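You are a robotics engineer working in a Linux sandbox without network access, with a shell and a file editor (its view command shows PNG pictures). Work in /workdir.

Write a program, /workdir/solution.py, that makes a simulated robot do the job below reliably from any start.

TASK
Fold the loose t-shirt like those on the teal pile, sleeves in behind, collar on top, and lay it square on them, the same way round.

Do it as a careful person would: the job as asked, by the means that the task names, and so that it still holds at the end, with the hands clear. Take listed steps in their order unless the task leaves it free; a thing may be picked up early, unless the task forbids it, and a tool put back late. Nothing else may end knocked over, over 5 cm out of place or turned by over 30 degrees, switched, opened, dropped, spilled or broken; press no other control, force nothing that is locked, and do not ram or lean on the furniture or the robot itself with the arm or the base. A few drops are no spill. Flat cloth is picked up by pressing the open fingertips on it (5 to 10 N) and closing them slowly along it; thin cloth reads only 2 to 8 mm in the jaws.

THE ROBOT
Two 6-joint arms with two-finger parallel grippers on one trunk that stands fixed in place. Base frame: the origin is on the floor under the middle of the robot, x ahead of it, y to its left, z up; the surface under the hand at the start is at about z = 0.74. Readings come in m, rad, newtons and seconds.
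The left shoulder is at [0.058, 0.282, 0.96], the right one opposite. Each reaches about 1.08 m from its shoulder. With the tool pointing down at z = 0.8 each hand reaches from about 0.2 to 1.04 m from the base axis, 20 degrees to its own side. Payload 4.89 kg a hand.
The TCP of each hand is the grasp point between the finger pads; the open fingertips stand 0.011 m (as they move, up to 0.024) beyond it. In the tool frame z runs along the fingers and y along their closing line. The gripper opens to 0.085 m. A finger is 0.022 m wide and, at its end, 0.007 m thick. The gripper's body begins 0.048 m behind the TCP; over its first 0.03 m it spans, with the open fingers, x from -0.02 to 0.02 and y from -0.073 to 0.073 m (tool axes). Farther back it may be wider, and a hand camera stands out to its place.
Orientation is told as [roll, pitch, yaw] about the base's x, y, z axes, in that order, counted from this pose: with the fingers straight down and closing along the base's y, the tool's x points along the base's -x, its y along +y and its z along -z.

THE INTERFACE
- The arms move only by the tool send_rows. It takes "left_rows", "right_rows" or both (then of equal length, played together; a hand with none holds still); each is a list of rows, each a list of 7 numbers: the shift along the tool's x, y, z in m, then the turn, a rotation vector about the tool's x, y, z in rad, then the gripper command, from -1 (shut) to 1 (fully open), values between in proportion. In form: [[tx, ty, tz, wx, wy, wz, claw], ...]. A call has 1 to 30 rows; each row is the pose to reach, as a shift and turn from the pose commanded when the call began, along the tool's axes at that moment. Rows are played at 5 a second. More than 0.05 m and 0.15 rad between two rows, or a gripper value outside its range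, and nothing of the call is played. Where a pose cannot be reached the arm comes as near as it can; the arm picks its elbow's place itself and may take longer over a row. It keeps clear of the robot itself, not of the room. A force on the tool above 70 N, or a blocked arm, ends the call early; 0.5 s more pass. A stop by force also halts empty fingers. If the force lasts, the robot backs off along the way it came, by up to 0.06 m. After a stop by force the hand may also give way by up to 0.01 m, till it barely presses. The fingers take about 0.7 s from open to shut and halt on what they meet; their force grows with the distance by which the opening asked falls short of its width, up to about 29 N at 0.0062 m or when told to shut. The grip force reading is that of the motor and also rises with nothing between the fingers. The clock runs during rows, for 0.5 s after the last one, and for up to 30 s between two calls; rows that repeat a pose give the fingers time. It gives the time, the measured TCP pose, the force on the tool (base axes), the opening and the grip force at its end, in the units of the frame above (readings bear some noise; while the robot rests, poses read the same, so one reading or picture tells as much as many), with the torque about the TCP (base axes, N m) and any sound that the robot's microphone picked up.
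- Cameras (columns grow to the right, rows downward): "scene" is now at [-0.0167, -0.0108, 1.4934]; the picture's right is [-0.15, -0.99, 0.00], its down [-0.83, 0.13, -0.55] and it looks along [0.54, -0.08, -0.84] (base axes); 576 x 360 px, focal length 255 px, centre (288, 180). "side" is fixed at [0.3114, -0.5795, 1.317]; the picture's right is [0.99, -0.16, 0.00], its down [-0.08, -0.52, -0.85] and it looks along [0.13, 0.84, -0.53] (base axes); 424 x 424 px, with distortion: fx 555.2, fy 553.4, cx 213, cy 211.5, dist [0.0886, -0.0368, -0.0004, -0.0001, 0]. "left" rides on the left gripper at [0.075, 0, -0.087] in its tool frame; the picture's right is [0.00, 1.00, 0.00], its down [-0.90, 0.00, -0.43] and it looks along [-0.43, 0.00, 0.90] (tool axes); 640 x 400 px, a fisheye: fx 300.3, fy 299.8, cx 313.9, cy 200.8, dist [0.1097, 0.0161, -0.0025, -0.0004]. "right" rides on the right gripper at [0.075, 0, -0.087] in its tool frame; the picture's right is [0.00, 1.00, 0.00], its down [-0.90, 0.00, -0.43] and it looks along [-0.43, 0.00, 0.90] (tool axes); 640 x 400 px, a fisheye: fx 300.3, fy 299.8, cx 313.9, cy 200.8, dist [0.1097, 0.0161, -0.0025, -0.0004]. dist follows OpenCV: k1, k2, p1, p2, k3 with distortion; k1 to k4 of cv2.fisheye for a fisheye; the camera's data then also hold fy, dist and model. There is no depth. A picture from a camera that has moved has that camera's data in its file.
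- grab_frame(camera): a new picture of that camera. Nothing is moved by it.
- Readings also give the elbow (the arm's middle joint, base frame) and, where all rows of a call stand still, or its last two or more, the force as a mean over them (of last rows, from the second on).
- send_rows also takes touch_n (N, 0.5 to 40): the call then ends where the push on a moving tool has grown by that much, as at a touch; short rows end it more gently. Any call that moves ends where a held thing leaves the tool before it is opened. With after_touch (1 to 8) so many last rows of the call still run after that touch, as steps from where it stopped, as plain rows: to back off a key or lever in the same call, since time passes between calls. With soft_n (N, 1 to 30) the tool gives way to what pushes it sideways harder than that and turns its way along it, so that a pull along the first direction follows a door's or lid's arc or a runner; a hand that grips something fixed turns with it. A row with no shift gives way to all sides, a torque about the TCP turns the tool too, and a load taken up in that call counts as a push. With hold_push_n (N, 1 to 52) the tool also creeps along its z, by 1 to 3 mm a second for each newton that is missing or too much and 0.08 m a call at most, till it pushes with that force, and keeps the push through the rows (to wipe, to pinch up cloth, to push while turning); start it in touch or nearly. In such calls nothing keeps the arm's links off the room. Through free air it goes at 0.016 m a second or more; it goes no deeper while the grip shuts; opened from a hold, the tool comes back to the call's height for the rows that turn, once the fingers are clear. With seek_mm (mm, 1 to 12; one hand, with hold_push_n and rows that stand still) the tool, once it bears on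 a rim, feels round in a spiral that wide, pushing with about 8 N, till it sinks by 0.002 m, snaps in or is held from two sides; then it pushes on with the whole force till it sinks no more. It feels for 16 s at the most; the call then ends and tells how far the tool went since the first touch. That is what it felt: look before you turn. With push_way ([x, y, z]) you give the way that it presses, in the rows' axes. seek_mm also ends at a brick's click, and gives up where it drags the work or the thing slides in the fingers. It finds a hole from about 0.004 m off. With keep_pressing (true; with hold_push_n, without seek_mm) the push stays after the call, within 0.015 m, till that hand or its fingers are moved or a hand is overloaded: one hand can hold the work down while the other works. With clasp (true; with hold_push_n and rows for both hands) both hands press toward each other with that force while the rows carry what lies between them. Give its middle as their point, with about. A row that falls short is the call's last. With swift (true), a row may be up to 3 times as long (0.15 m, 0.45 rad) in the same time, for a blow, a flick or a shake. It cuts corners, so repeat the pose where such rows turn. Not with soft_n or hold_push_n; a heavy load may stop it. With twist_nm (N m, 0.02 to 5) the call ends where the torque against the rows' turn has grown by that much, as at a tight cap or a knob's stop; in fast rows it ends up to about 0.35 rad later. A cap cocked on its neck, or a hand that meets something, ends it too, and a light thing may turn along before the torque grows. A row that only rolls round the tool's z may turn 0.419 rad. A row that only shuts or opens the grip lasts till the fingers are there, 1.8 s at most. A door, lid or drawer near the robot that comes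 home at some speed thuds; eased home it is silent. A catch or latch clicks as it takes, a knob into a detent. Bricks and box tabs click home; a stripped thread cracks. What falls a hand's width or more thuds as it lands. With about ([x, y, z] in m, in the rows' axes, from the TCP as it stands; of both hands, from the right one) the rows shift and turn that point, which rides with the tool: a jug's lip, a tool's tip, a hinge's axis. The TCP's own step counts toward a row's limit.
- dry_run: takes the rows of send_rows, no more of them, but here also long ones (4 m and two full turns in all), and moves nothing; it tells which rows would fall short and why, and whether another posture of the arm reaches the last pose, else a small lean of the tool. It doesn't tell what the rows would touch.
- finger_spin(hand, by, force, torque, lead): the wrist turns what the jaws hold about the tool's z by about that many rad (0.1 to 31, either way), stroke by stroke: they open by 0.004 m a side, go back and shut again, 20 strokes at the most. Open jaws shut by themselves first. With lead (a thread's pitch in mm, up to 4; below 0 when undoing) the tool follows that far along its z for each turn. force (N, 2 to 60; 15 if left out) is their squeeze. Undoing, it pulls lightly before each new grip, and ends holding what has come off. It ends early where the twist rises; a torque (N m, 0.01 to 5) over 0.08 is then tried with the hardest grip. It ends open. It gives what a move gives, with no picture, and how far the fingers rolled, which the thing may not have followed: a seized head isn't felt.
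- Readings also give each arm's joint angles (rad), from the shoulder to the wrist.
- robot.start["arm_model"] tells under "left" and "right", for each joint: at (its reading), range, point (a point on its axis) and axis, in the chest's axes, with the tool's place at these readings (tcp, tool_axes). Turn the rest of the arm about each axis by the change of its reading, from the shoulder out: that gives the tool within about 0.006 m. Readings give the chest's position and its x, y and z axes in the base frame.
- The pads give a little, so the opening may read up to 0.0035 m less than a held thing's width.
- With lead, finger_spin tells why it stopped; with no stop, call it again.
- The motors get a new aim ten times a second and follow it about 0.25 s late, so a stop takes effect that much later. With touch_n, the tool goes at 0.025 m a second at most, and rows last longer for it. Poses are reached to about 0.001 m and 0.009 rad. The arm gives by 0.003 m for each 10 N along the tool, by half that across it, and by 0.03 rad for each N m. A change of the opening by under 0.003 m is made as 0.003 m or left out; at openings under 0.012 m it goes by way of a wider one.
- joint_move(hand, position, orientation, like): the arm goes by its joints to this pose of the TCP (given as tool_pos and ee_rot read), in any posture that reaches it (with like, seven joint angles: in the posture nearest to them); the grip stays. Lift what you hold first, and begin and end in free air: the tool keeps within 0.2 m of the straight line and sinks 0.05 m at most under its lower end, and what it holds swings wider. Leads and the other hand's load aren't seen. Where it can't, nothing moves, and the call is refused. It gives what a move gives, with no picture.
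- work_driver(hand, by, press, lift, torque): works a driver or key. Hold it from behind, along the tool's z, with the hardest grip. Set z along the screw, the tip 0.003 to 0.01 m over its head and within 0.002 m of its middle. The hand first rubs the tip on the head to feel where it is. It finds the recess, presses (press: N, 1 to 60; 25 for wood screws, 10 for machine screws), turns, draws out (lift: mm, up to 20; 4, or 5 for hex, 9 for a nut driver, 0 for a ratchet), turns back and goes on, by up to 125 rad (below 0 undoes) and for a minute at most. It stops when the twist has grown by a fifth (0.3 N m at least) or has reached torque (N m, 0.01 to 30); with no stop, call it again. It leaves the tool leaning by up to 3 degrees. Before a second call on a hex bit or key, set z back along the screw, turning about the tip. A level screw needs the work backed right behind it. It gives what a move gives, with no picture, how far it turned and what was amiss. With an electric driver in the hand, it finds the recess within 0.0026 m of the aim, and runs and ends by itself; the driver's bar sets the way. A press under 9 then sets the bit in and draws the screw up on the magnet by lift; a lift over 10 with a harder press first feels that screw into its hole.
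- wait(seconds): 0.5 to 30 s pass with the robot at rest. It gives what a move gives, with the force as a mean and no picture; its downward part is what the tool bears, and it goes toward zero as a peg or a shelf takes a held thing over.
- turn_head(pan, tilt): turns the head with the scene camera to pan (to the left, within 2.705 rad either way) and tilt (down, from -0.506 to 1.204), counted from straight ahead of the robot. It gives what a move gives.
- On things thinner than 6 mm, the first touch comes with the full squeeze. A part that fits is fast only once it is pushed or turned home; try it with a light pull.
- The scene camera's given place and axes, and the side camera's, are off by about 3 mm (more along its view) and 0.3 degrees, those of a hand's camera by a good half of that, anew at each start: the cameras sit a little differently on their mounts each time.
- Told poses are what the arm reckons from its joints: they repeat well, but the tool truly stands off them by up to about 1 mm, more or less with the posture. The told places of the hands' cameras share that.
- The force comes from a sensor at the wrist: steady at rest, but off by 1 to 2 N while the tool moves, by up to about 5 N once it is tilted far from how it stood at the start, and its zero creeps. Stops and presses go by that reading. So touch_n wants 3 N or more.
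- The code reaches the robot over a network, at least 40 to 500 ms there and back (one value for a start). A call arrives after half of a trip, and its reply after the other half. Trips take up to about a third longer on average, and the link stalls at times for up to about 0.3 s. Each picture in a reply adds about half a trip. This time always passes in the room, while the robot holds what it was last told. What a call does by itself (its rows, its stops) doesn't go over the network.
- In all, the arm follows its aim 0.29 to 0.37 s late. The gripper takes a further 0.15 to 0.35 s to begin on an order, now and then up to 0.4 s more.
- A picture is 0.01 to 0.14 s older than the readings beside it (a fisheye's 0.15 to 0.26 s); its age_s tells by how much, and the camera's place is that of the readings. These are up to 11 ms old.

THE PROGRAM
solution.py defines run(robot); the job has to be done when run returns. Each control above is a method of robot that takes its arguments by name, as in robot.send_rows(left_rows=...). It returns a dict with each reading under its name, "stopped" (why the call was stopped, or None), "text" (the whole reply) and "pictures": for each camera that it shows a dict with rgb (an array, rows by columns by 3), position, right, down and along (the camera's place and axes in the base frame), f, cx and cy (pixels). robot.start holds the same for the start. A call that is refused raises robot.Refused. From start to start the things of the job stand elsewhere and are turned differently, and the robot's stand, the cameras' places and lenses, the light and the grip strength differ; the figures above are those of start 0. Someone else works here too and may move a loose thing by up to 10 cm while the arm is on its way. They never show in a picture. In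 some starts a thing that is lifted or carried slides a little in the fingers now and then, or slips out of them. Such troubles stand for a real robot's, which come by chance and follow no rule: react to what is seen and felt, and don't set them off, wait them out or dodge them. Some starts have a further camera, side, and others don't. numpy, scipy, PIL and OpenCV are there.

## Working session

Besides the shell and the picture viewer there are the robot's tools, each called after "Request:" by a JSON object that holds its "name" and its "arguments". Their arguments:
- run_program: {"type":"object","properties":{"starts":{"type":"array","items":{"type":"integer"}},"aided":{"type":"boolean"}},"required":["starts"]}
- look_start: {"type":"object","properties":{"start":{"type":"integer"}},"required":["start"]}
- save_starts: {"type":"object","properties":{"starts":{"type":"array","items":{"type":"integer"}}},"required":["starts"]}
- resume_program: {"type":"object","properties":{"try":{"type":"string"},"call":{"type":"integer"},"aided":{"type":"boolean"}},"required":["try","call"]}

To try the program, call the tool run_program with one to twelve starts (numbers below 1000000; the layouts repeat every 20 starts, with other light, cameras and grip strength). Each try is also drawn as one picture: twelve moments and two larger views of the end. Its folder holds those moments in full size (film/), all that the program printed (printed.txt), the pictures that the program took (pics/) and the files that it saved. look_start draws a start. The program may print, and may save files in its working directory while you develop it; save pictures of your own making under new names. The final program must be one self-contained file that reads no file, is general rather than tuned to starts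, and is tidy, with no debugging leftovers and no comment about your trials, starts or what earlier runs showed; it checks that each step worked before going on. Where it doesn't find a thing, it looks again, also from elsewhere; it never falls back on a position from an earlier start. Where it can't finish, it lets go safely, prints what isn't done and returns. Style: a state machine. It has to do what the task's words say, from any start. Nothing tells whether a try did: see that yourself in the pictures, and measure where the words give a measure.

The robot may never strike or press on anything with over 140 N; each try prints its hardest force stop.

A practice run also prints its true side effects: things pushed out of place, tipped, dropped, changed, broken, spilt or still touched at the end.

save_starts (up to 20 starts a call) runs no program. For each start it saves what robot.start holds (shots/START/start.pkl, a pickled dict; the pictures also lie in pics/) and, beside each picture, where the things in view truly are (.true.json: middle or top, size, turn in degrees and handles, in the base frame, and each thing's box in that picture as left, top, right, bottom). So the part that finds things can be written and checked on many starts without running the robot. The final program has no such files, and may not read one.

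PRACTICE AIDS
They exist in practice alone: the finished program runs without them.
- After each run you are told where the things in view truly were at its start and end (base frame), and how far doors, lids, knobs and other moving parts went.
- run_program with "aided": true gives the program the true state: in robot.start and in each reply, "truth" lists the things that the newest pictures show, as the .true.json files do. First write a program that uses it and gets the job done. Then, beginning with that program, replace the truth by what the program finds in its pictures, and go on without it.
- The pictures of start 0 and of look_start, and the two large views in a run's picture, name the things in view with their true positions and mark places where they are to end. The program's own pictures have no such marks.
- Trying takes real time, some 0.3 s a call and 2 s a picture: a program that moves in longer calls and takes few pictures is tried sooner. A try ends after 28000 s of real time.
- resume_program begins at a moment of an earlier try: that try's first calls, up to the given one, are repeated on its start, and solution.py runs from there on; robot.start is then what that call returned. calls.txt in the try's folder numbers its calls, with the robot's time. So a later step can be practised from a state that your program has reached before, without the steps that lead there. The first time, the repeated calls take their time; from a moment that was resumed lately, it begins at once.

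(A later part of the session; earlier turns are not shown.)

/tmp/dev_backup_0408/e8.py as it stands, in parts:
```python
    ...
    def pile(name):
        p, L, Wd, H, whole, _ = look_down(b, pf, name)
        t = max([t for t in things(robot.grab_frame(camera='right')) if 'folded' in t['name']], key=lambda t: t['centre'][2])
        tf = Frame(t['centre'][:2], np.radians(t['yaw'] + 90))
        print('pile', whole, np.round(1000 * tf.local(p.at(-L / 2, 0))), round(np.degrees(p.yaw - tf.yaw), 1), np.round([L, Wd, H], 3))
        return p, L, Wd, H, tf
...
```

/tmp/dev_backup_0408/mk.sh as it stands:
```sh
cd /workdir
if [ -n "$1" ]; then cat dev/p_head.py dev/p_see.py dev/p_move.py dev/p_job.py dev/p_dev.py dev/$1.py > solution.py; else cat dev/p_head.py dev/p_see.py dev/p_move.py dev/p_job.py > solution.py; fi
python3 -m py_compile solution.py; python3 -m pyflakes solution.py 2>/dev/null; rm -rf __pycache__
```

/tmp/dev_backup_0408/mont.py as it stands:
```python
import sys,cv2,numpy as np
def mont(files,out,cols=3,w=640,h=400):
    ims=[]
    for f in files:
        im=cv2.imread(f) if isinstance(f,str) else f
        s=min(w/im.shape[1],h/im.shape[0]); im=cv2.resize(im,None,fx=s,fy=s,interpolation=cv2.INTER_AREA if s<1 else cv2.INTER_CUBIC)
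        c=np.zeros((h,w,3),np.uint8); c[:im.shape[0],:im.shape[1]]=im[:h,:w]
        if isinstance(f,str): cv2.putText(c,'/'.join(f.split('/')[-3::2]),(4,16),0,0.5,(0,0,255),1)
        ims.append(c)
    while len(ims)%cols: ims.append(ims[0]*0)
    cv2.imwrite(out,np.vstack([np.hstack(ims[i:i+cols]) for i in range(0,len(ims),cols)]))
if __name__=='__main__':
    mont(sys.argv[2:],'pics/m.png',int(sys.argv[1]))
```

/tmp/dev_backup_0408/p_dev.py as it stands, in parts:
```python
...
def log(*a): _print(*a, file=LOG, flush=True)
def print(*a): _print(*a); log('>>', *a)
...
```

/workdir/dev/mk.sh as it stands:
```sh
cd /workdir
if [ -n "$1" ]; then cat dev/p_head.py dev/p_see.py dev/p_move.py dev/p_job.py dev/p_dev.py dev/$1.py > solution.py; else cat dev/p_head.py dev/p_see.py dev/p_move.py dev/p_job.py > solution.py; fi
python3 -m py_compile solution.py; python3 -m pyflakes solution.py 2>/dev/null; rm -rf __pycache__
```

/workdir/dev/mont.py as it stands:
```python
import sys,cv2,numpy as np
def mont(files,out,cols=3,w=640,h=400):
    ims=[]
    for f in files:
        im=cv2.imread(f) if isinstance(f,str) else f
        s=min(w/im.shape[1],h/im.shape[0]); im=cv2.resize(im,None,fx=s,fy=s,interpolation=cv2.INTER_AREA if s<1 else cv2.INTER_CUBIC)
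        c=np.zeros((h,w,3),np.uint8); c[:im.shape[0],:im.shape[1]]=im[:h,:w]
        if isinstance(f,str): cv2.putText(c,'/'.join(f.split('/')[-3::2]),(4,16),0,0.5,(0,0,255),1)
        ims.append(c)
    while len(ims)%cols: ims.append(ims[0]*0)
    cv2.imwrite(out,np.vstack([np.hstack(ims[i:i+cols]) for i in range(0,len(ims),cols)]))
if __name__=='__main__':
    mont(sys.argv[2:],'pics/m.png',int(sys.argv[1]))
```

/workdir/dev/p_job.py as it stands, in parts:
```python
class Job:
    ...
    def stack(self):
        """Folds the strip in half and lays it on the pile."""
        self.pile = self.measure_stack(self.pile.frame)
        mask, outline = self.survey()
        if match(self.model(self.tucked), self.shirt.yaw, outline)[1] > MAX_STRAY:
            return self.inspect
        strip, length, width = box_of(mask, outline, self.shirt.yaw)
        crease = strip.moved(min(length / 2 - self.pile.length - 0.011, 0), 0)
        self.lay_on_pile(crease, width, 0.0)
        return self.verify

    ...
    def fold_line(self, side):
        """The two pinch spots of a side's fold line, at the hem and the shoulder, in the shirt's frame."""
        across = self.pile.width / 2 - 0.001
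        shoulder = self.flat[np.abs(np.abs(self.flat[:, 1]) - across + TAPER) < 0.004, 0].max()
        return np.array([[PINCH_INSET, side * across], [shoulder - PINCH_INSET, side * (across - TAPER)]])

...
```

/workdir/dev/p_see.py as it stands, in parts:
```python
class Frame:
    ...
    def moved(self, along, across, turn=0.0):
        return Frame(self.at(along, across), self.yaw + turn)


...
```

View /workdir/pics/m.png

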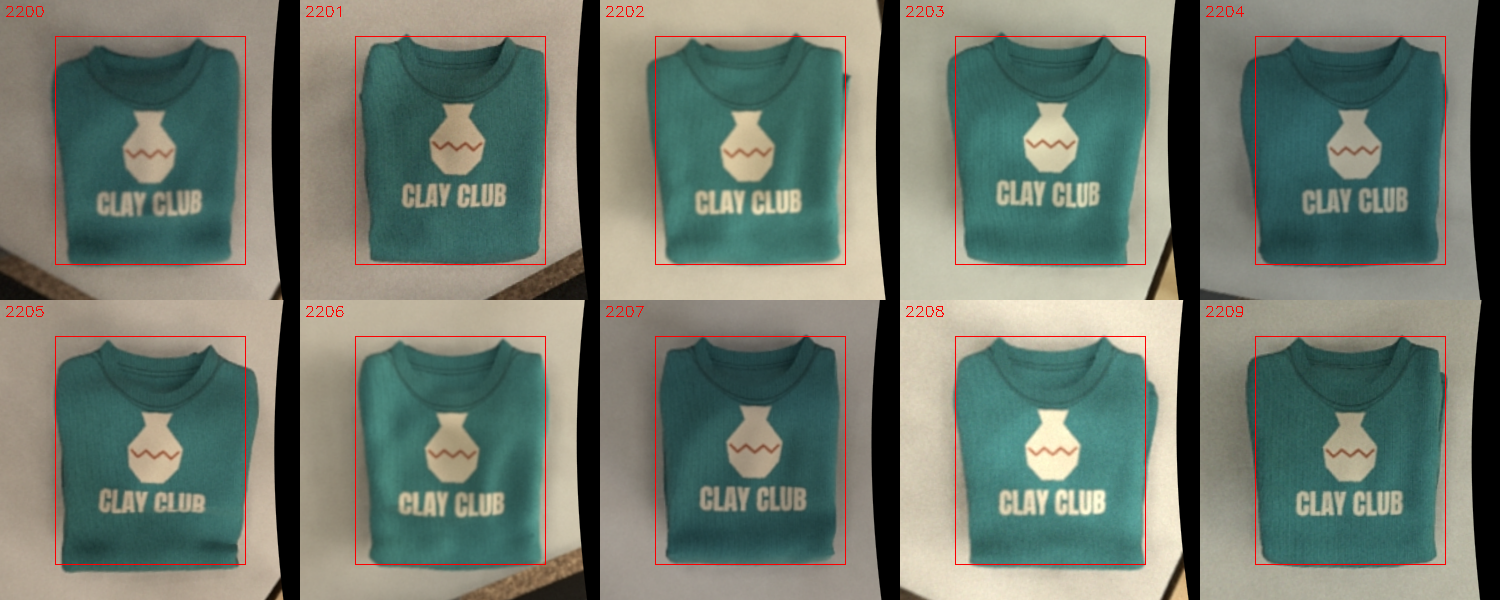

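```bash
cd /workdir && for d in runs/019_*; do echo $d; grep -E "\(1, -1\)|END" $d/log.txt | cut -c1-420; done; cat dev/v1.py; ls runs | sed 's/_start.*//' | uniq -c | tr '\n' ' '
```

```text
runs/019_start100
inspect t=76 (1, -1) -> stack own [[8,17,2],[7,-23,1],[346,67,5],[348,-72,1]] neck [437,0,2] hull [[9,87],[8,-85],[452,-53],[436,80]] top 0.762 0.5
END own [[188,24,50],[188,-47,52],[147,49,64],[144,-27,51]] neck [208,4,43] hull [[0,85],[2,-87],[195,-98],[200,94]] top 0.814 0.28
runs/019_start104
inspect t=76 (1, -1) -> stack own [[12,31,2],[5,-14,1],[344,41,5],[357,-61,1]] neck [433,-7,2] hull [[7,76],[4,-86],[431,-86],[424,87]] top 0.765 0.51
END own [[192,46,50],[204,-45,46],[138,62,56],[159,-22,46]] neck [214,-1,43] hull [[5,86],[9,-82],[216,-80],[196,104]] top 0.818 0.27
runs/019_start106
inspect t=70 (1, -1) -> stack own [[12,36,2],[11,-17,1],[348,62,5],[350,-66,1]] neck [435,-4,2] hull [[9,87],[5,-81],[451,-58],[431,83]] top 0.764 0.5
END own [[165,25,55],[162,-28,61],[152,49,66],[144,-1,51]] neck [213,-9,43] hull [[2,-85],[206,-96],[210,90],[0,81]] top 0.816 0.28
runs/019_start110
inspect t=69 (1, -1) -> stack own [[5,32,2],[10,-28,1],[351,26,5],[331,-36,1]] neck [433,-9,2] hull [[5,89],[6,-91],[451,-60],[421,88]] top 0.765 0.53
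END own [[193,45,48],[168,-42,57],[161,38,59],[124,-18,46]] neck [211,-4,43] hull [[0,82],[5,-90],[206,-97],[201,96]] top 0.816 0.29
runs/019_start114
inspect t=84 (1, -1) -> stack own [[4,25,2],[2,-27,1],[341,61,5],[345,-64,1]] neck [432,-2,2] hull [[7,92],[3,-87],[448,-54],[425,86]] top 0.762 0.51
END own [[191,18,47],[195,-55,53],[149,50,59],[140,-13,53]] neck [211,5,43] hull [[5,-86],[206,-87],[203,102],[4,84]] top 0.816 0.29
runs/019_start118
inspect t=72 (1, -1) -> stack own [[1,26,2],[7,-17,1],[346,55,5],[338,-70,1]] neck [433,-2,2] hull [[5,86],[6,-87],[450,-54],[428,79]] top 0.764 0.5
END own [[190,41,46],[170,-31,60],[172,38,62],[149,-14,47]] neck [212,7,43] hull [[-1,-86],[206,-100],[198,105],[2,83]] top 0.82 0.29
runs/019_start5512
inspect t=81 (1, -1) -> stack own [[6,24,2],[5,-47,2],[341,61,6],[348,-69,1]] neck [433,-3,2] hull [[8,91],[5,-90],[434,-73],[426,84]] top 0.763 0.51
END own [[187,32,54],[188,-48,52],[140,62,62],[160,-25,52]] neck [210,1,43] hull [[-4,80],[3,-86],[208,-86],[201,99]] top 0.814 0.28
runs/019_start61
inspect t=92 (1, -1) -> spread own [[127,98,2],[60,-84,9],[388,-1,1],[446,-72,10]] neck [468,-146,10] hull [[55,-142],[448,-177],[494,-129],[127,98]] top 0.78 0.47
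inspect t=107 (1, -1) -> spread own [[70,152,2],[7,-31,9],[333,59,1],[393,-10,10]] neck [416,-84,10] hull [[4,-89],[397,-115],[441,-67],[70,152]] top 0.78 0.47
inspect t=146 (1, -1) -> spread own [[61,107,11],[1,-70,2],[347,25,1],[408,3,2]] neck [409,-130,11] hull [[61,107],[3,-130],[406,-146],[401,15]] top 0.78 0.49
inspect t=186 (1, -1) -> spread own [[50,96,12],[-1,-80,2],[336,35,1],[404,12,4]] neck [406,-123,9] hull [[50,96],[2,-143],[430,-115],[399,24]] top 0.781 0.48
runs/019_start63
inspect t=102 (1, -1) -> spread own [[46,21,2],[65,54,12],[379,23,5],[350,-100,2]] neck [441,-39,2] hull [[46,18],[448,-90],[452,44],[74,120]] top 0.787 0.33
runs/019_start73
inspect t=91 (1, -1) -> stack own [[5,26,2],[2,-36,2],[342,66,5],[344,-66,1]] neck [432,-2,2] hull [[7,-84],[424,-81],[423,85],[4,91]] top 0.763 0.51
END own [[234,63,44],[236,-51,46],[188,46,56],[187,-31,48]] neck [248,4,32] hull [[52,90],[46,-83],[248,-83],[249,92]] top 0.815 0.29
END own [[204,47,50],[213,-39,51],[148,50,55],[151,-29,53]] neck [212,4,48] hull [[5,83],[9,-88],[211,-85],[192,107]] top 0.811 0.28
runs/019_start75
inspect t=77 (1, -1) -> stack own [[7,21,2],[9,-14,1],[351,47,5],[348,-73,1]] neck [433,4,2] hull [[7,88],[6,-82],[428,-84],[429,79]] top 0.763 0.49
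END own [[148,10,49],[142,-64,49],[103,31,59],[105,-58,51]] neck [170,-16,43] hull [[-36,63],[-37,-98],[167,-106],[161,74]] top 0.811 0.27
END own [[141,9,48],[138,-67,49],[92,35,56],[98,-60,51]] neck [156,-12,43] hull [[-30,62],[-27,-100],[154,-107],[139,86]] top 0.81 0.25
runs/019_start76
inspect t=71 (1, -1) -> stack own [[2,21,2],[5,-23,2],[347,53,5],[341,-72,1]] neck [430,5,2] hull [[4,85],[4,-84],[425,-85],[424,83]] top 0.763 0.5
END own [[182,85,48],[173,21,45],[158,99,52],[161,7,58]] neck [216,66,43] hull [[11,-54],[215,-41],[188,142],[-9,108]] top 0.815 0.27
END own [[195,20,53],[196,-33,52],[193,-7,49],[156,-42,51]] neck [208,-4,46] hull [[8,-81],[187,-122],[201,96],[14,80]] top 0.817 0.27
def vary(k, spy, job):
    global FOUR_LAYERS
    FOUR_LAYERS = Pinch((0.06, 0.07)[k % 2], 10, 0.0046); log('PARAM', k, FOUR_LAYERS)
      1 002       1 003       2 004       1 005       2 006       1 007       1 008       6 009      12 010      12 011      12 012      11 013      12 014       1 015      12 016      12 017      12 018      12 019       4 024      10 025 
```

```bash
cd /workdir && cp solution.py /tmp/solution_025.py && sed -i 's|across = self.pile.width / 2 - 0.001|across = self.pile.width / 2 - FOLD_INSET|' dev/p_job.py && sed -i 's|^TAPER = 0.002.*|FOLD_INSET = 0.003  # a fold line lies this far inside the pile'"'"'s side, as the strip widens while it hangs\nTAPER = 0.002  # and this much farther at the shoulder|' dev/p_head.py && grep -n "FOLD_INSET\|TAPER" dev/p_*.py && sh dev/mk.sh v0
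```

```text
dev/p_head.py:33:FOLD_INSET = 0.003  # a fold line lies this far inside the pile's side, as the strip widens while it hangs
dev/p_head.py:34:TAPER = 0.002  # and this much farther at the shoulder
dev/p_job.py:203:        across = self.pile.width / 2 - FOLD_INSET
dev/p_job.py:204:        shoulder = self.flat[np.abs(np.abs(self.flat[:, 1]) - across + TAPER) < 0.004, 0].max()
dev/p_job.py:205:        return np.array([[PINCH_INSET, side * across], [shoulder - PINCH_INSET, side * (across - TAPER)]])
```

Request:
{"name": "run_program", "arguments": {"starts": [502,504,505,508,509,510,511,512,513,516,518,519], "aided": true}}

```text
start 502: the program ran to its end; ended at 147 s after 82 calls; force stops 0; side effects: none; picture: runs/026_start502/film.png
truly, at the start (base frame, m): teal t-shirt middle [0.512, 0.069, 0.742], its own corners (two of the hem, then the upper outer ends) [[0.251, 0.184, 0.742], [0.321, -0.142, 0.742], [0.676, -0.153, 0.743], [0.571, 0.34, 0.743]], the middle of its top edge [0.71, 0.112, 0.742], 100% lying open; folded teal t-shirt middle [0.492, -0.442, 0.771], turned -99.0 degrees; folded teal t-shirt middle [0.498, -0.437, 0.75], turned -102.0 degrees
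truly, at the end (base frame, m): teal t-shirt middle [0.48, -0.438, 0.794], its own corners (two of the hem, then the upper outer ends) [[0.576, -0.43, 0.787], [0.563, -0.492, 0.786], [0.546, -0.398, 0.795], [0.521, -0.469, 0.799]], the middle of its top edge [0.591, -0.452, 0.783], 28% lying open; folded teal t-shirt middle [0.49, -0.442, 0.771], turned -99.0 degrees; folded teal t-shirt middle [0.498, -0.437, 0.75], turned -102.0 degrees
truly, parts that move: brown mailer left inner wall turns from 90 (shut) to 0 (open) degrees: 0 at the start, 0 to 0 on the way, 0 at the end; brown mailer left wall top turns from 90 (shut) to 0 (open) degrees: 0 at the start, 0 to 0 on the way, 0 at the end; brown mailer left outer wall turns from 90 (shut) to 0 (open) degrees: -0 at the start, -0 to -0 on the way, -0 at the end; brown mailer left back ear turns from 90 (shut) to 0 (open) degrees: 0 at the start, 0 to 0 on the way, 0 at the end; brown mailer left lid wing turns from 90 (shut) to 0 (open) degrees: 0 at the start, 0 to 0 on the way, 0 at the end
Done: the shirt lies folded on its pile.

start 504: the program ran to its end; ended at 120 s after 81 calls; force stops 0; side effects: none; picture: runs/026_start504/film.png
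truly, at the start (base frame, m): teal t-shirt middle [0.477, 0.009, 0.742], its own corners (two of the hem, then the upper outer ends) [[0.213, 0.118, 0.742], [0.29, -0.206, 0.742], [0.647, -0.209, 0.743], [0.53, 0.281, 0.743]], the middle of its top edge [0.674, 0.056, 0.742], 100% lying open; folded teal t-shirt middle [0.385, -0.423, 0.771], turned -79.0 degrees; folded teal t-shirt middle [0.389, -0.416, 0.75], turned -82.0 degrees
truly, at the end (base frame, m): teal t-shirt middle [0.368, -0.425, 0.795], its own corners (two of the hem, then the upper outer ends) [[0.427, -0.389, 0.79], [0.439, -0.447, 0.791], [0.427, -0.373, 0.798], [0.429, -0.449, 0.798]], the middle of its top edge [0.478, -0.4, 0.783], 28% lying open; folded teal t-shirt middle [0.384, -0.423, 0.771], turned -79.0 degrees; folded teal t-shirt middle [0.389, -0.416, 0.75], turned -82.0 degrees
truly, parts that move: brown mailer left inner wall turns from 90 (shut) to 0 (open) degrees: 0 at the start, 0 to 0 on the way, 0 at the end
Done: the shirt lies folded on its pile.

start 505: the program ran to its end; ended at 125 s after 82 calls; force stops 0; side effects: none; picture: runs/026_start505/film.png
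truly, at the start (base frame, m): teal t-shirt middle [0.497, 0.131, 0.742], its own corners (two of the hem, then the upper outer ends) [[0.283, 0.319, 0.742], [0.25, -0.013, 0.742], [0.585, -0.131, 0.743], [0.636, 0.371, 0.743]], the middle of its top edge [0.699, 0.111, 0.742], 100% lying open; folded teal t-shirt middle [0.46, -0.355, 0.771], turned -56.0 degrees; folded teal t-shirt middle [0.461, -0.346, 0.75], turned -59.0 degrees
truly, at the end (base frame, m): teal t-shirt middle [0.445, -0.368, 0.795], its own corners (two of the hem, then the upper outer ends) [[0.498, -0.294, 0.786], [0.522, -0.362, 0.799], [0.465, -0.288, 0.805], [0.514, -0.373, 0.796]], the middle of its top edge [0.539, -0.306, 0.783], 28% lying open; folded teal t-shirt middle [0.459, -0.355, 0.771], turned -56.0 degrees; folded teal t-shirt middle [0.461, -0.347, 0.75], turned -59.0 degrees
truly, parts that move: brown mailer left lid wing turns from 90 (shut) to 0 (open) degrees: 0 at the start, 0 to 0 on the way, 0 at the end
Done: the shirt lies folded on its pile.

start 508: the program ran to its end; ended at 130 s after 82 calls; force stops 0; side effects: none; picture: runs/026_start508/film.png
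truly, at the start (base frame, m): teal t-shirt middle [0.534, 0.049, 0.742], its own corners (two of the hem, then the upper outer ends) [[0.277, 0.172, 0.742], [0.335, -0.155, 0.742], [0.691, -0.179, 0.743], [0.603, 0.318, 0.743]], the middle of its top edge [0.734, 0.085, 0.742], 100% lying open; folded teal t-shirt middle [0.41, -0.376, 0.771], turned -65.0 degrees; folded teal t-shirt middle [0.413, -0.368, 0.75], turned -67.0 degrees
truly, at the end (base frame, m): teal t-shirt middle [0.393, -0.383, 0.795], its own corners (two of the hem, then the upper outer ends) [[0.461, -0.327, 0.785], [0.47, -0.366, 0.8], [0.407, -0.309, 0.805], [0.451, -0.363, 0.795]], the middle of its top edge [0.493, -0.336, 0.783], 27% lying open; folded teal t-shirt middle [0.41, -0.376, 0.771], turned -65.0 degrees; folded teal t-shirt middle [0.413, -0.368, 0.75], turned -67.0 degrees
truly, parts that move: brown mailer left inner wall turns from 90 (shut) to 0 (open) degrees: 0 at the start, 0 to 0 on the way, 0 at the end; brown mailer left outer wall turns from 90 (shut) to 0 (open) degrees: -0 at the start, -0 to -0 on the way, -0 at the end; brown mailer left front ear turns from 90 (shut) to 0 (open) degrees: -0 at the start, -0 to -0 on the way, -0 at the end
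Done: the shirt lies folded on its pile.

start 509: the program ran to its end; ended at 129 s after 82 calls; force stops 0; side effects: none; picture: runs/026_start509/film.png
truly, at the start (base frame, m): teal t-shirt middle [0.511, -0.014, 0.742], its own corners (two of the hem, then the upper outer ends) [[0.264, 0.128, 0.742], [0.298, -0.203, 0.742], [0.651, -0.254, 0.743], [0.6, 0.248, 0.743]], the middle of its top edge [0.713, 0.006, 0.742], 100% lying open; folded teal t-shirt middle [0.51, -0.387, 0.771], turned -112.0 degrees; folded teal t-shirt middle [0.518, -0.384, 0.75], turned -115.0 degrees
truly, at the end (base frame, m): teal t-shirt middle [0.499, -0.381, 0.793], its own corners (two of the hem, then the upper outer ends) [[0.582, -0.391, 0.788], [0.56, -0.453, 0.79], [0.57, -0.351, 0.796], [0.543, -0.444, 0.794]], the middle of its top edge [0.607, -0.428, 0.783], 29% lying open; folded teal t-shirt middle [0.509, -0.387, 0.771], turned -113.0 degrees; folded teal t-shirt middle [0.517, -0.384, 0.75], turned -115.0 degrees
truly, parts that move: brown mailer left inner wall turns from 90 (shut) to 0 (open) degrees: 0 at the start, 0 to 0 on the way, 0 at the end
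Done: the shirt lies folded on its pile.

start 510: the program ran to its end; ended at 149 s after 84 calls; force stops 0; side effects: none; picture: runs/026_start510/film.png
truly, at the start (base frame, m): teal t-shirt middle [0.512, 0.068, 0.742], its own corners (two of the hem, then the upper outer ends) [[0.244, 0.163, 0.742], [0.338, -0.157, 0.742], [0.688, -0.142, 0.741], [0.552, 0.343, 0.742]], the middle of its top edge [0.706, 0.124, 0.742], 100% lying open; folded teal t-shirt middle [0.392, -0.406, 0.771], turned -54.0 degrees; folded teal t-shirt middle [0.393, -0.398, 0.75], turned -57.0 degrees
truly, at the end (base frame, m): teal t-shirt middle [0.377, -0.415, 0.793], its own corners (two of the hem, then the upper outer ends) [[0.441, -0.337, 0.79], [0.482, -0.407, 0.789], [0.386, -0.348, 0.796], [0.44, -0.402, 0.788]], the middle of its top edge [0.464, -0.342, 0.784], 30% lying open; folded teal t-shirt middle [0.392, -0.407, 0.771], turned -54.0 degrees; folded teal t-shirt middle [0.393, -0.398, 0.75], turned -57.0 degrees
truly, parts that move: brown mailer left inner wall turns from 90 (shut) to 0 (open) degrees: 0 at the start, 0 to 0 on the way, 0 at the end; brown mailer left outer wall turns from 90 (shut) to 0 (open) degrees: -0 at the start, -0 to -0 on the way, -0 at the end; brown mailer left front ear turns from 90 (shut) to 0 (open) degrees: -0 at the start, -0 to -0 on the way, -0 at the end
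Done: the shirt lies folded on its pile.

start 511: the program ran to its end; ended at 124 s after 81 calls; force stops 0; side effects: none; picture: runs/026_start511/film.png
truly, at the start (base frame, m): teal t-shirt middle [0.508, 0.002, 0.742], its own corners (two of the hem, then the upper outer ends) [[0.291, 0.188, 0.742], [0.263, -0.144, 0.742], [0.601, -0.259, 0.743], [0.644, 0.244, 0.743]], the middle of its top edge [0.71, -0.014, 0.742], 100% lying open; folded teal t-shirt middle [0.471, -0.422, 0.771], turned -80.0 degrees; folded teal t-shirt middle [0.476, -0.415, 0.75], turned -82.0 degrees
truly, at the end (base frame, m): teal t-shirt middle [0.452, -0.426, 0.795], its own corners (two of the hem, then the upper outer ends) [[0.545, -0.39, 0.792], [0.523, -0.461, 0.798], [0.489, -0.358, 0.804], [0.513, -0.453, 0.791]], the middle of its top edge [0.562, -0.398, 0.784], 27% lying open; folded teal t-shirt middle [0.471, -0.422, 0.771], turned -80.0 degrees; folded teal t-shirt middle [0.475, -0.415, 0.75], turned -82.0 degrees
truly, parts that move: brown mailer left inner wall turns from 90 (shut) to 0 (open) degrees: 0 at the start, 0 to 0 on the way, 0 at the end
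Done: the shirt lies folded on its pile.

start 512: the program ran to its end; ended at 151 s after 82 calls; force stops 0; side effects: none; picture: runs/026_start512/film.png
truly, at the start (base frame, m): teal t-shirt middle [0.514, -0.024, 0.742], its own corners (two of the hem, then the upper outer ends) [[0.276, 0.133, 0.742], [0.29, -0.2, 0.742], [0.64, -0.271, 0.743], [0.614, 0.232, 0.741]], the middle of its top edge [0.717, -0.015, 0.742], 100% lying open; folded teal t-shirt middle [0.365, -0.353, 0.771], turned -62.0 degrees; folded teal t-shirt middle [0.367, -0.345, 0.75], turned -65.0 degrees
truly, at the end (base frame, m): teal t-shirt middle [0.35, -0.359, 0.794], its own corners (two of the hem, then the upper outer ends) [[0.403, -0.294, 0.792], [0.44, -0.354, 0.788], [0.365, -0.293, 0.798], [0.419, -0.382, 0.795]], the middle of its top edge [0.449, -0.299, 0.783], 28% lying open; folded teal t-shirt middle [0.364, -0.354, 0.771], turned -62.0 degrees; folded teal t-shirt middle [0.367, -0.346, 0.75], turned -65.0 degrees
truly, parts that move: brown mailer left inner wall turns from 90 (shut) to 0 (open) degrees: 0 at the start, 0 to 0 on the way, 0 at the end; brown mailer left wall top turns from 90 (shut) to 0 (open) degrees: 0 at the start, 0 to 0 on the way, 0 at the end; brown mailer left outer wall turns from 90 (shut) to 0 (open) degrees: -0 at the start, -0 to -0 on the way, -0 at the end
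Done: the shirt lies folded on its pile.

start 513: the program ran to its end; ended at 142 s after 80 calls; force stops 0; side effects: none; picture: runs/026_start513/film.png
truly, at the start (base frame, m): teal t-shirt middle [0.481, 0.11, 0.742], its own corners (two of the hem, then the upper outer ends) [[0.26, 0.29, 0.742], [0.24, -0.043, 0.742], [0.581, -0.149, 0.743], [0.611, 0.355, 0.743]], the middle of its top edge [0.684, 0.098, 0.742], 100% lying open; folded teal t-shirt middle [0.522, -0.348, 0.771], turned -72.0 degrees; folded teal t-shirt middle [0.525, -0.341, 0.75], turned -75.0 degrees
truly, at the end (base frame, m): teal t-shirt middle [0.505, -0.352, 0.797], its own corners (two of the hem, then the upper outer ends) [[0.573, -0.299, 0.789], [0.621, -0.381, 0.784], [0.521, -0.294, 0.801], [0.554, -0.347, 0.786]], the middle of its top edge [0.613, -0.318, 0.783], 27% lying open; folded teal t-shirt middle [0.522, -0.348, 0.771], turned -72.0 degrees; folded teal t-shirt middle [0.525, -0.341, 0.75], turned -75.0 degrees
truly, parts that move: brown mailer left inner wall turns from 90 (shut) to 0 (open) degrees: 0 at the start, 0 to 0 on the way, 0 at the end; brown mailer left wall top turns from 90 (shut) to 0 (open) degrees: 0 at the start, 0 to 0 on the way, 0 at the end; brown mailer left back ear turns from 90 (shut) to 0 (open) degrees: 0 at the start, 0 to 0 on the way, 0 at the end; brown mailer left outer wall turns from 90 (shut) to 0 (open) degrees: -0 at the start, -0 to -0 on the way, -0 at the end; brown mailer left lid wing turns from 90 (shut) to 0 (open) degrees: 0 at the start, 0 to 0 on the way, 0 at the end
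Done: the shirt lies folded on its pile.

start 516: the program ran to its end; ended at 128 s after 81 calls; force stops 0; side effects: none; picture: runs/026_start516/film.png
truly, at the start (base frame, m): teal t-shirt middle [0.545, 0.063, 0.742], its own corners (two of the hem, then the upper outer ends) [[0.305, 0.217, 0.742], [0.323, -0.116, 0.742], [0.674, -0.182, 0.743], [0.646, 0.322, 0.743]], the middle of its top edge [0.748, 0.075, 0.742], 100% lying open; folded teal t-shirt middle [0.516, -0.314, 0.771], turned -105.0 degrees; folded teal t-shirt middle [0.523, -0.31, 0.75], turned -107.0 degrees
truly, at the end (base frame, m): teal t-shirt middle [0.501, -0.309, 0.795], its own corners (two of the hem, then the upper outer ends) [[0.607, -0.294, 0.786], [0.579, -0.369, 0.787], [0.551, -0.268, 0.795], [0.547, -0.32, 0.786]], the middle of its top edge [0.608, -0.341, 0.783], 26% lying open; folded teal t-shirt middle [0.515, -0.314, 0.771], turned -105.0 degrees; folded teal t-shirt middle [0.522, -0.31, 0.75], turned -107.0 degrees
truly, parts that move: brown mailer left inner wall turns from 90 (shut) to 0 (open) degrees: 0 at the start, 0 to 0 on the way, 0 at the end
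Done: the shirt lies folded on its pile.

start 518: the program ran to its end; ended at 120 s after 82 calls; force stops 0; side effects: none; picture: runs/026_start518/film.png
truly, at the start (base frame, m): teal t-shirt middle [0.633, 0.099, 0.742], its own corners (two of the hem, then the upper outer ends) [[0.381, 0.233, 0.742], [0.426, -0.097, 0.742], [0.781, -0.136, 0.743], [0.713, 0.364, 0.743]], the middle of its top edge [0.834, 0.126, 0.742], 100% lying open; folded teal t-shirt middle [0.543, -0.336, 0.771], turned -93.0 degrees; folded teal t-shirt middle [0.549, -0.331, 0.75], turned -96.0 degrees
truly, at the end (base frame, m): teal t-shirt middle [0.53, -0.336, 0.795], its own corners (two of the hem, then the upper outer ends) [[0.602, -0.309, 0.786], [0.583, -0.38, 0.792], [0.589, -0.284, 0.804], [0.588, -0.375, 0.787]], the middle of its top edge [0.646, -0.348, 0.783], 29% lying open; folded teal t-shirt middle [0.543, -0.336, 0.771], turned -93.0 degrees; folded teal t-shirt middle [0.549, -0.331, 0.75], turned -96.0 degrees
truly, parts that move: brown mailer left inner wall turns from 90 (shut) to 0 (open) degrees: 0 at the start, 0 to 0 on the way, 0 at the end; brown mailer left outer wall turns from 90 (shut) to 0 (open) degrees: -0 at the start, -0 to -0 on the way, -0 at the end
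Done: the shirt lies folded on its pile.

start 519: the program ran to its end; ended at 149 s after 80 calls; force stops 0; side effects: none; picture: runs/026_start519/film.png
truly, at the start (base frame, m): teal t-shirt middle [0.457, 0.084, 0.742], its own corners (two of the hem, then the upper outer ends) [[0.205, 0.217, 0.742], [0.251, -0.113, 0.742], [0.605, -0.15, 0.743], [0.535, 0.349, 0.743]], the middle of its top edge [0.658, 0.112, 0.742], 100% lying open; folded teal t-shirt middle [0.417, -0.356, 0.771], turned -75.0 degrees; folded teal t-shirt middle [0.421, -0.348, 0.75], turned -77.0 degrees
truly, at the end (base frame, m): teal t-shirt middle [0.399, -0.363, 0.793], its own corners (two of the hem, then the upper outer ends) [[0.477, -0.317, 0.791], [0.477, -0.367, 0.794], [0.429, -0.294, 0.796], [0.463, -0.399, 0.791]], the middle of its top edge [0.511, -0.334, 0.783], 28% lying open; folded teal t-shirt middle [0.416, -0.356, 0.771], turned -75.0 degrees; folded teal t-shirt middle [0.421, -0.349, 0.75], turned -77.0 degrees
truly, parts that move: brown mailer left inner wall turns from 90 (shut) to 0 (open) degrees: 0 at the start, 0 to 0 on the way, 0 at the end
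Done: the shirt lies folded on its pile.
```

```bash
cd /workdir && python3 - <<'E'
import glob,re,json,cv2,numpy as np
ims=[]
for d in sorted(glob.glob('runs/026_*')):
    L=open(d+'/log.txt').read(); l=[x for x in L.split('\n') if x.startswith('END')][-1]
    h=np.array(json.loads(re.search(r'hull (\S+)',l)[1])); n=json.loads(re.search(r'neck (\S+)',l)[1]); top=re.search(r'top (\S+)',l)[1]
    near=h[h[:,0]<100]; far=h[h[:,0]>=100]
    print(d[-3:],'fold x',near[:,0],'fold y',np.sort(near[:,1]),'w',np.ptp(near[:,1]),'| far y',np.sort(far[:,1]),'w',np.ptp(far[:,1]),'| neck',n[:2],'top',top,'| pinches',re.findall(r'pinch .* (\S+)',L),'troubles',L.count('Trouble'))
    im=cv2.imread(d+'/end.png'); cv2.putText(im,d[-3:],(4,16),0,0.5,(0,0,255),1); ims.append(im)
cv2.imwrite('pics/m.png',np.vstack([np.hstack(ims[:6]),np.hstack(ims[6:])]))
E
```

```text
502 fold x [3 4] fold y [-81  80] w 161 | far y [-95 101] w 196 | neck [216, 6] top 0.817 | pinches ['4.25', '4.32', '8.79'] troubles 0
504 fold x [-1 -5] fold y [-80  81] w 161 | far y [-104  103] w 207 | neck [211, 5] top 0.815 | pinches ['4.13', '4.14', '8.09'] troubles 0
505 fold x [ 5 -1] fold y [-79  77] w 156 | far y [-90  96] w 186 | neck [208, -4] top 0.819 | pinches ['4.26', '4.59', '8.84'] troubles 0
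508 fold x [ 0 -3] fold y [-84  81] w 165 | far y [-81  99] w 180 | neck [207, 1] top 0.818 | pinches ['4.18', '4.42', '7.67'] troubles 0
509 fold x [ 5 -5] fold y [-81  79] w 160 | far y [-89 100] w 189 | neck [221, 1] top 0.813 | pinches ['4.22', '4.23', '7.98'] troubles 0
510 fold x [-4 -5] fold y [-88  81] w 169 | far y [-87 103] w 190 | neck [211, 10] top 0.812 | pinches ['4.29', '4.15', '7.77'] troubles 0
511 fold x [ 0 -6] fold y [-79  83] w 162 | far y [-78  95] w 173 | neck [208, 8] top 0.815 | pinches ['4.37', '4.32', '8.1'] troubles 0
512 fold x [ 1 -1] fold y [-85  78] w 163 | far y [-79  97] w 176 | neck [215, 9] top 0.814 | pinches ['4.42', '4.32', '7.94'] troubles 0
513 fold x [-5  5] fold y [-81  77] w 158 | far y [-78  97] w 175 | neck [210, 0] top 0.819 | pinches ['4.2', '4.08', '7.83'] troubles 0
516 fold x [9 2] fold y [-83  75] w 158 | far y [-89  95] w 184 | neck [211, -2] top 0.816 | pinches ['4.68', '4.6', '8.03'] troubles 0
518 fold x [-3  2] fold y [-85  77] w 162 | far y [-90 103] w 193 | neck [218, -7] top 0.819 | pinches ['3.87', '4.21', '7.16'] troubles 0
519 fold x [-5 -2] fold y [-86  76] w 162 | far y [-93  95] w 188 | neck [212, -3] top 0.812 | pinches ['4.4', '4.37', '8.14'] troubles 0
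```

View /workdir/pics/m.png

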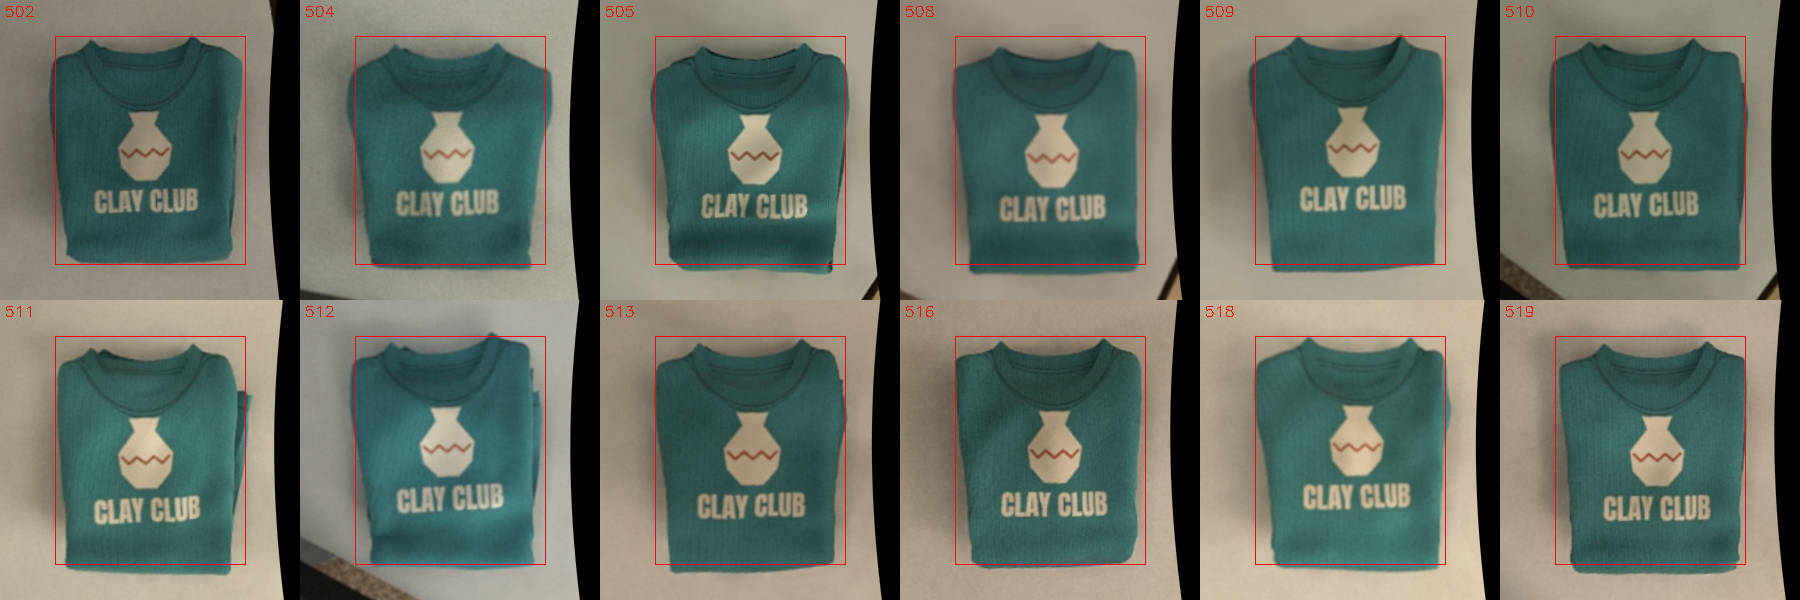

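```bash
cd /workdir && python3 - <<'E'
import glob,re,json,numpy as np
np.set_printoptions(suppress=True,precision=0,linewidth=220)
for run in ('014','019','026'):
    R=[]
    for d in sorted(glob.glob(f'runs/{run}_*')):
        try: L=open(d+'/log.txt').read()
        except: continue
        E=[x for x in L.split('\n') if x.startswith('END own')]; S=[x for x in L.split('\n') if '(1, -1) -> stack own' in x]
        if len(E)!=1 or not S or 'Trouble' in L: continue
        g=lambda l,k:np.array(json.loads(re.search(k+r' (\S+)',l)[1]))
        so,eo,sh,eh=g(S[-1],'own'),g(E[0],'own'),g(S[-1],'hull'),g(E[0],'hull')
        sn,en=g(S[-1],'neck'),g(E[0],'neck'); near=sh[sh[:,0]<100]; far=eh[eh[:,0]>100]
        R.append([int(d.split('start')[1]),so[0,1],so[1,1],near[:,1].max(),near[:,1].min(),sn[1],so[2,1],so[3,1],eo[0,0],eo[1,0],eo[0,1],eo[1,1],eo[0,2],eo[1,2],en[1],eo[2,1],eo[3,1],far[:,1].max(),far[:,1].min()])
    R=np.array(R,float); print(run,'strip: hemL hemR edgeL edgeR neck slvL slvR | end: hemLx hemRx hemLy hemRy hemLz hemRz neck slvL slvR farL farR')
    if run=='026': print(R)
    print('mean',R.mean(0)[1:]); print('std ',R.std(0)[1:])
E
```

```text
014 strip: hemL hemR edgeL edgeR neck slvL slvR | end: hemLx hemRx hemLy hemRy hemLz hemRz neck slvL slvR farL farR
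mean [ 33. -28.  90. -87.  -0.  43. -53. 182. 181.  40. -43.  50.  50.  -1.  44. -16. 100. -94.]
std  [ 8.  7.  4.  3.  3. 18. 10.  9. 12. 14. 12.  4.  4.  5. 11. 15.  8.  5.]
019 strip: hemL hemR edgeL edgeR neck slvL slvR | end: hemLx hemRx hemLy hemRy hemLz hemRz neck slvL slvR farL farR
mean [ 27. -25.  87. -87.  -4.  53. -63. 187. 182.  33. -42.  50.  54.   0.  50. -17.  99. -92.]
std  [ 6. 10.  5.  3.  3. 14. 11.  9. 14. 10.  9.  3.  5.  5.  9.  8.  5.  7.]
026 strip: hemL hemR edgeL edgeR neck slvL slvR | end: hemLx hemRx hemLy hemRy hemLz hemRz neck slvL slvR farL farR
[[ 502.   18.  -13.   86.  -83.   -3.   53.  -74.  198.  194.   25.  -38.   47.   46.    6.   52.  -22.  101.  -95.]
 [ 504.   21.  -15.   87.  -81.   -1.   55.  -73.  163.  164.   25.  -34.   50.   51.    5.   41.  -34.  103. -104.]
 [ 505.   21.  -25.   85.  -86.   -2.   57.  -73.  181.  163.   29.  -41.   46.   59.   -4.   52.  -46.   96.  -90.]
 [ 508.   20.  -16.   85.  -83.   -3.   53.  -74.  181.  173.   23.  -16.   45.   60.    1.   62.   -6.   99.  -81.]
 [ 509.   19.  -30.   87.  -83.    3.   44.  -63.  183.  187.   25.  -41.   48.   50.    1.   57.  -39.  100.  -89.]
 [ 510.   27.  -43.   93.  -94.    4.   62.  -68.  195.  187.   28.  -53.   50.   49.   10.   51.  -24.  103.  -87.]
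 [ 511.   29.  -13.   82.  -80.   -1.   52.  -78.  193.  159.   19.  -47.   52.   58.    8.   60.  -38.   95.  -78.]
 [ 512.   24.  -29.   83.  -87.   -4.   39.  -75.  177.  182.   35.  -36.   52.   48.    9.   53.  -51.   97.  -79.]
 [ 513.   38.  -49.   83.  -81.   -3.   41.  -76.  178.  198.   31.  -62.   49.   44.    0.   52.   -9.   97.  -78.]
 [ 516.   19.  -17.   86.  -85.   -4.   45.  -72.  198.  191.   43.  -37.   46.   47.   -2.   54.    2.   95.  -89.]
 [ 518.   21.  -10.   88.  -83.   -1.   53.  -70.  172.  157.   30.  -42.   46.   52.   -7.   54.  -37.  103.  -90.]
 [ 519.   21.  -13.   86.  -84.   -1.   45.  -70.  184.  171.   22.  -26.   51.   54.   -3.   57.  -54.   95.  -93.]]
mean [ 23. -23.  86. -84.  -1.  50. -72. 184. 177.  28. -39.  48.  52.   2.  54. -30.  99. -88.]
std  [ 5. 12.  3.  4.  2.  7.  4. 10. 14.  6. 11.  2.  5.  5.  5. 17.  3.  7.]
```

```bash
cd /workdir && ls runs/026_start511/pics/*png | tail -9; python3 dev/mont.py 3 $(ls runs/026_start511/pics/*png | tail -9 | grep -v 999) && python3 - <<'E'
import cv2
im=cv2.imread('/workdir/pics/m.png'); cv2.imwrite('/workdir/pics/m.png',cv2.resize(im,None,fx=0.75,fy=0.75,interpolation=cv2.INTER_AREA))
E
```

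```text
runs/026_start511/pics/056_right.png
runs/026_start511/pics/060_right.png
runs/026_start511/pics/064_left.png
runs/026_start511/pics/065_right.png
runs/026_start511/pics/075_left.png
runs/026_start511/pics/076_right.png
runs/026_start511/pics/086_right.png
runs/026_start511/pics/095_right.png
runs/026_start511/pics/098_right.png
```

View /workdir/pics/m.png

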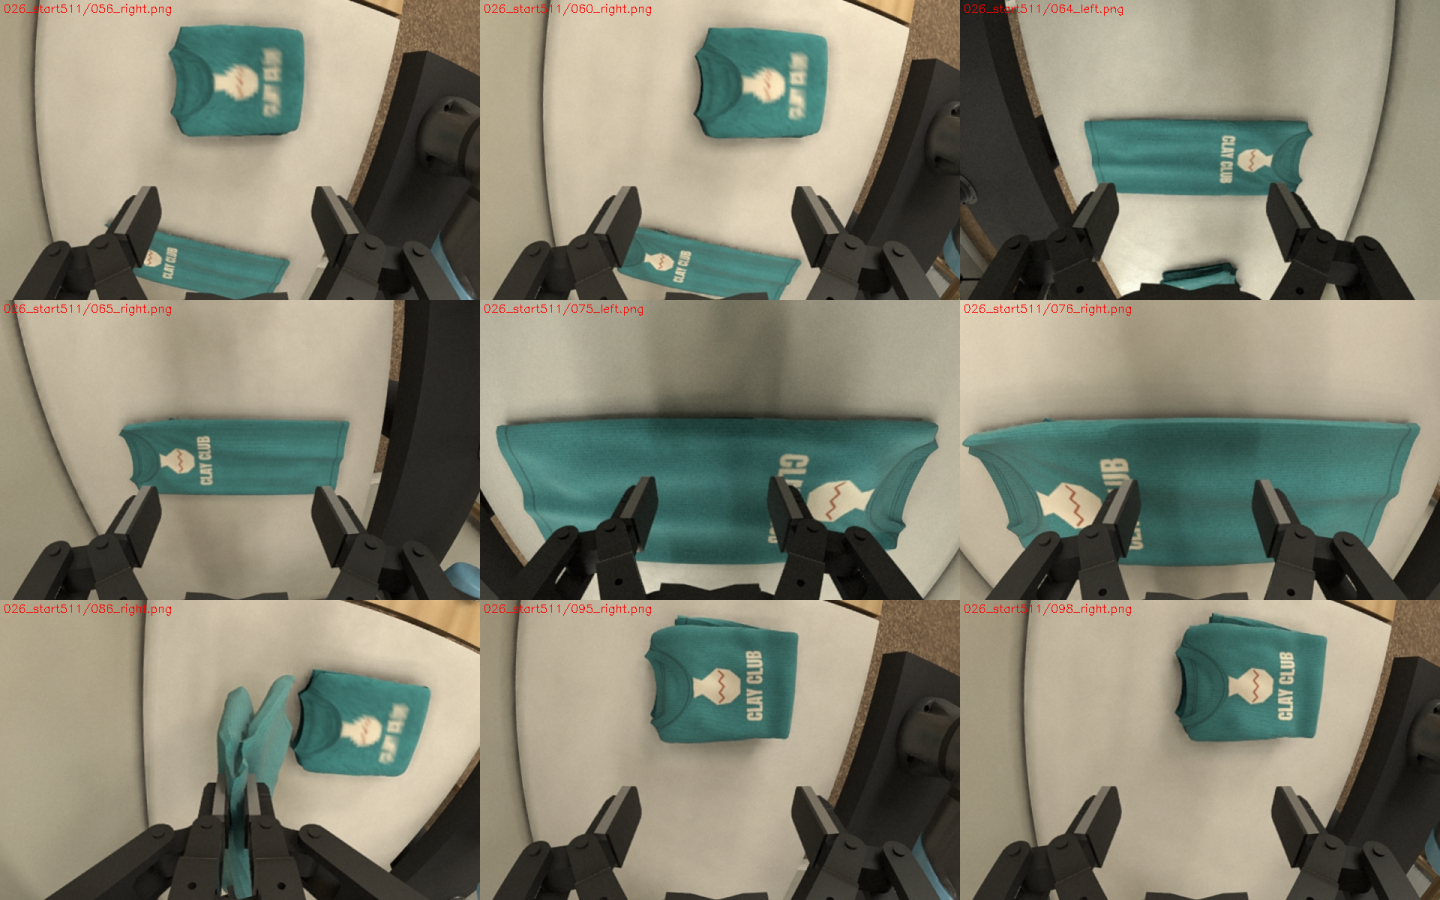

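```bash
cd /workdir && python3 - <<'E'
def sub(f,a,b):
    s=open(f).read(); assert s.count(a)==1,(f,a,s.count(a)); open(f,'w').write(s.replace(a,b))
H,J='dev/p_head.py','dev/p_job.py'
sub(H,'FOLD_INSET = 0.003','FOLD_INSET = 0.002')
sub(H,'''TAPER = 0.002  # and this much farther at the shoulder
''','''TAPER = 0.002  # and this much farther at the shoulder
CREASE_TURN = 0.02  # keeps the halves in line: the inner flap opens at the shoulder, the outer one at the hem
''')
sub(J,'crease = strip.moved(min(length / 2 - self.pile.length - 0.011, 0), 0)','crease = strip.moved(min(length / 2 - self.pile.length - 0.011, 0), 0, -self.handled * CREASE_TURN)')
E
sh dev/mk.sh v0; cat > dev/t16.py <<'E'
import glob,re,json,cv2,sys,numpy as np
np.set_printoptions(suppress=True,precision=0,linewidth=220)
ims=[];R=[]
for d in sorted(glob.glob(f'runs/{sys.argv[1]}_*')):
    L=open(d+'/log.txt').read(); l=[x for x in L.split('\n') if x.startswith('END')][-1]
    g=lambda k:np.array(json.loads(re.search(k+r' (\S+)',l)[1])); h,n,o=g('hull'),g('neck'),g('own')
    near=h[h[:,0]<100]; far=h[h[:,0]>=100]
    R.append([int(d.split('start')[1]),near[:,0].min(),near[:,0].max(),near[:,1].max(),near[:,1].min(),far[:,1].max(),far[:,1].min(),*n[:2],o[0,1],o[1,1],1000*g('top')-782,L.count('Trouble')])
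    im=cv2.imread(d+'/end.png'); cv2.putText(im,d.split('start')[1],(4,16),0,0.5,(0,0,255),1); ims.append(im)
R=np.array(R,float); print('start foldx foldx foldL foldR farL farR neckx necky hemL hemR thick troubles'); print(R); print(R.mean(0)[1:]); print(R.std(0)[1:])
while len(ims)%6: ims.append(ims[0]*0)
cv2.imwrite('pics/m.png',np.vstack([np.hstack(ims[i:i+6]) for i in range(0,len(ims),6)]))
E
```

```text
(no output)
```

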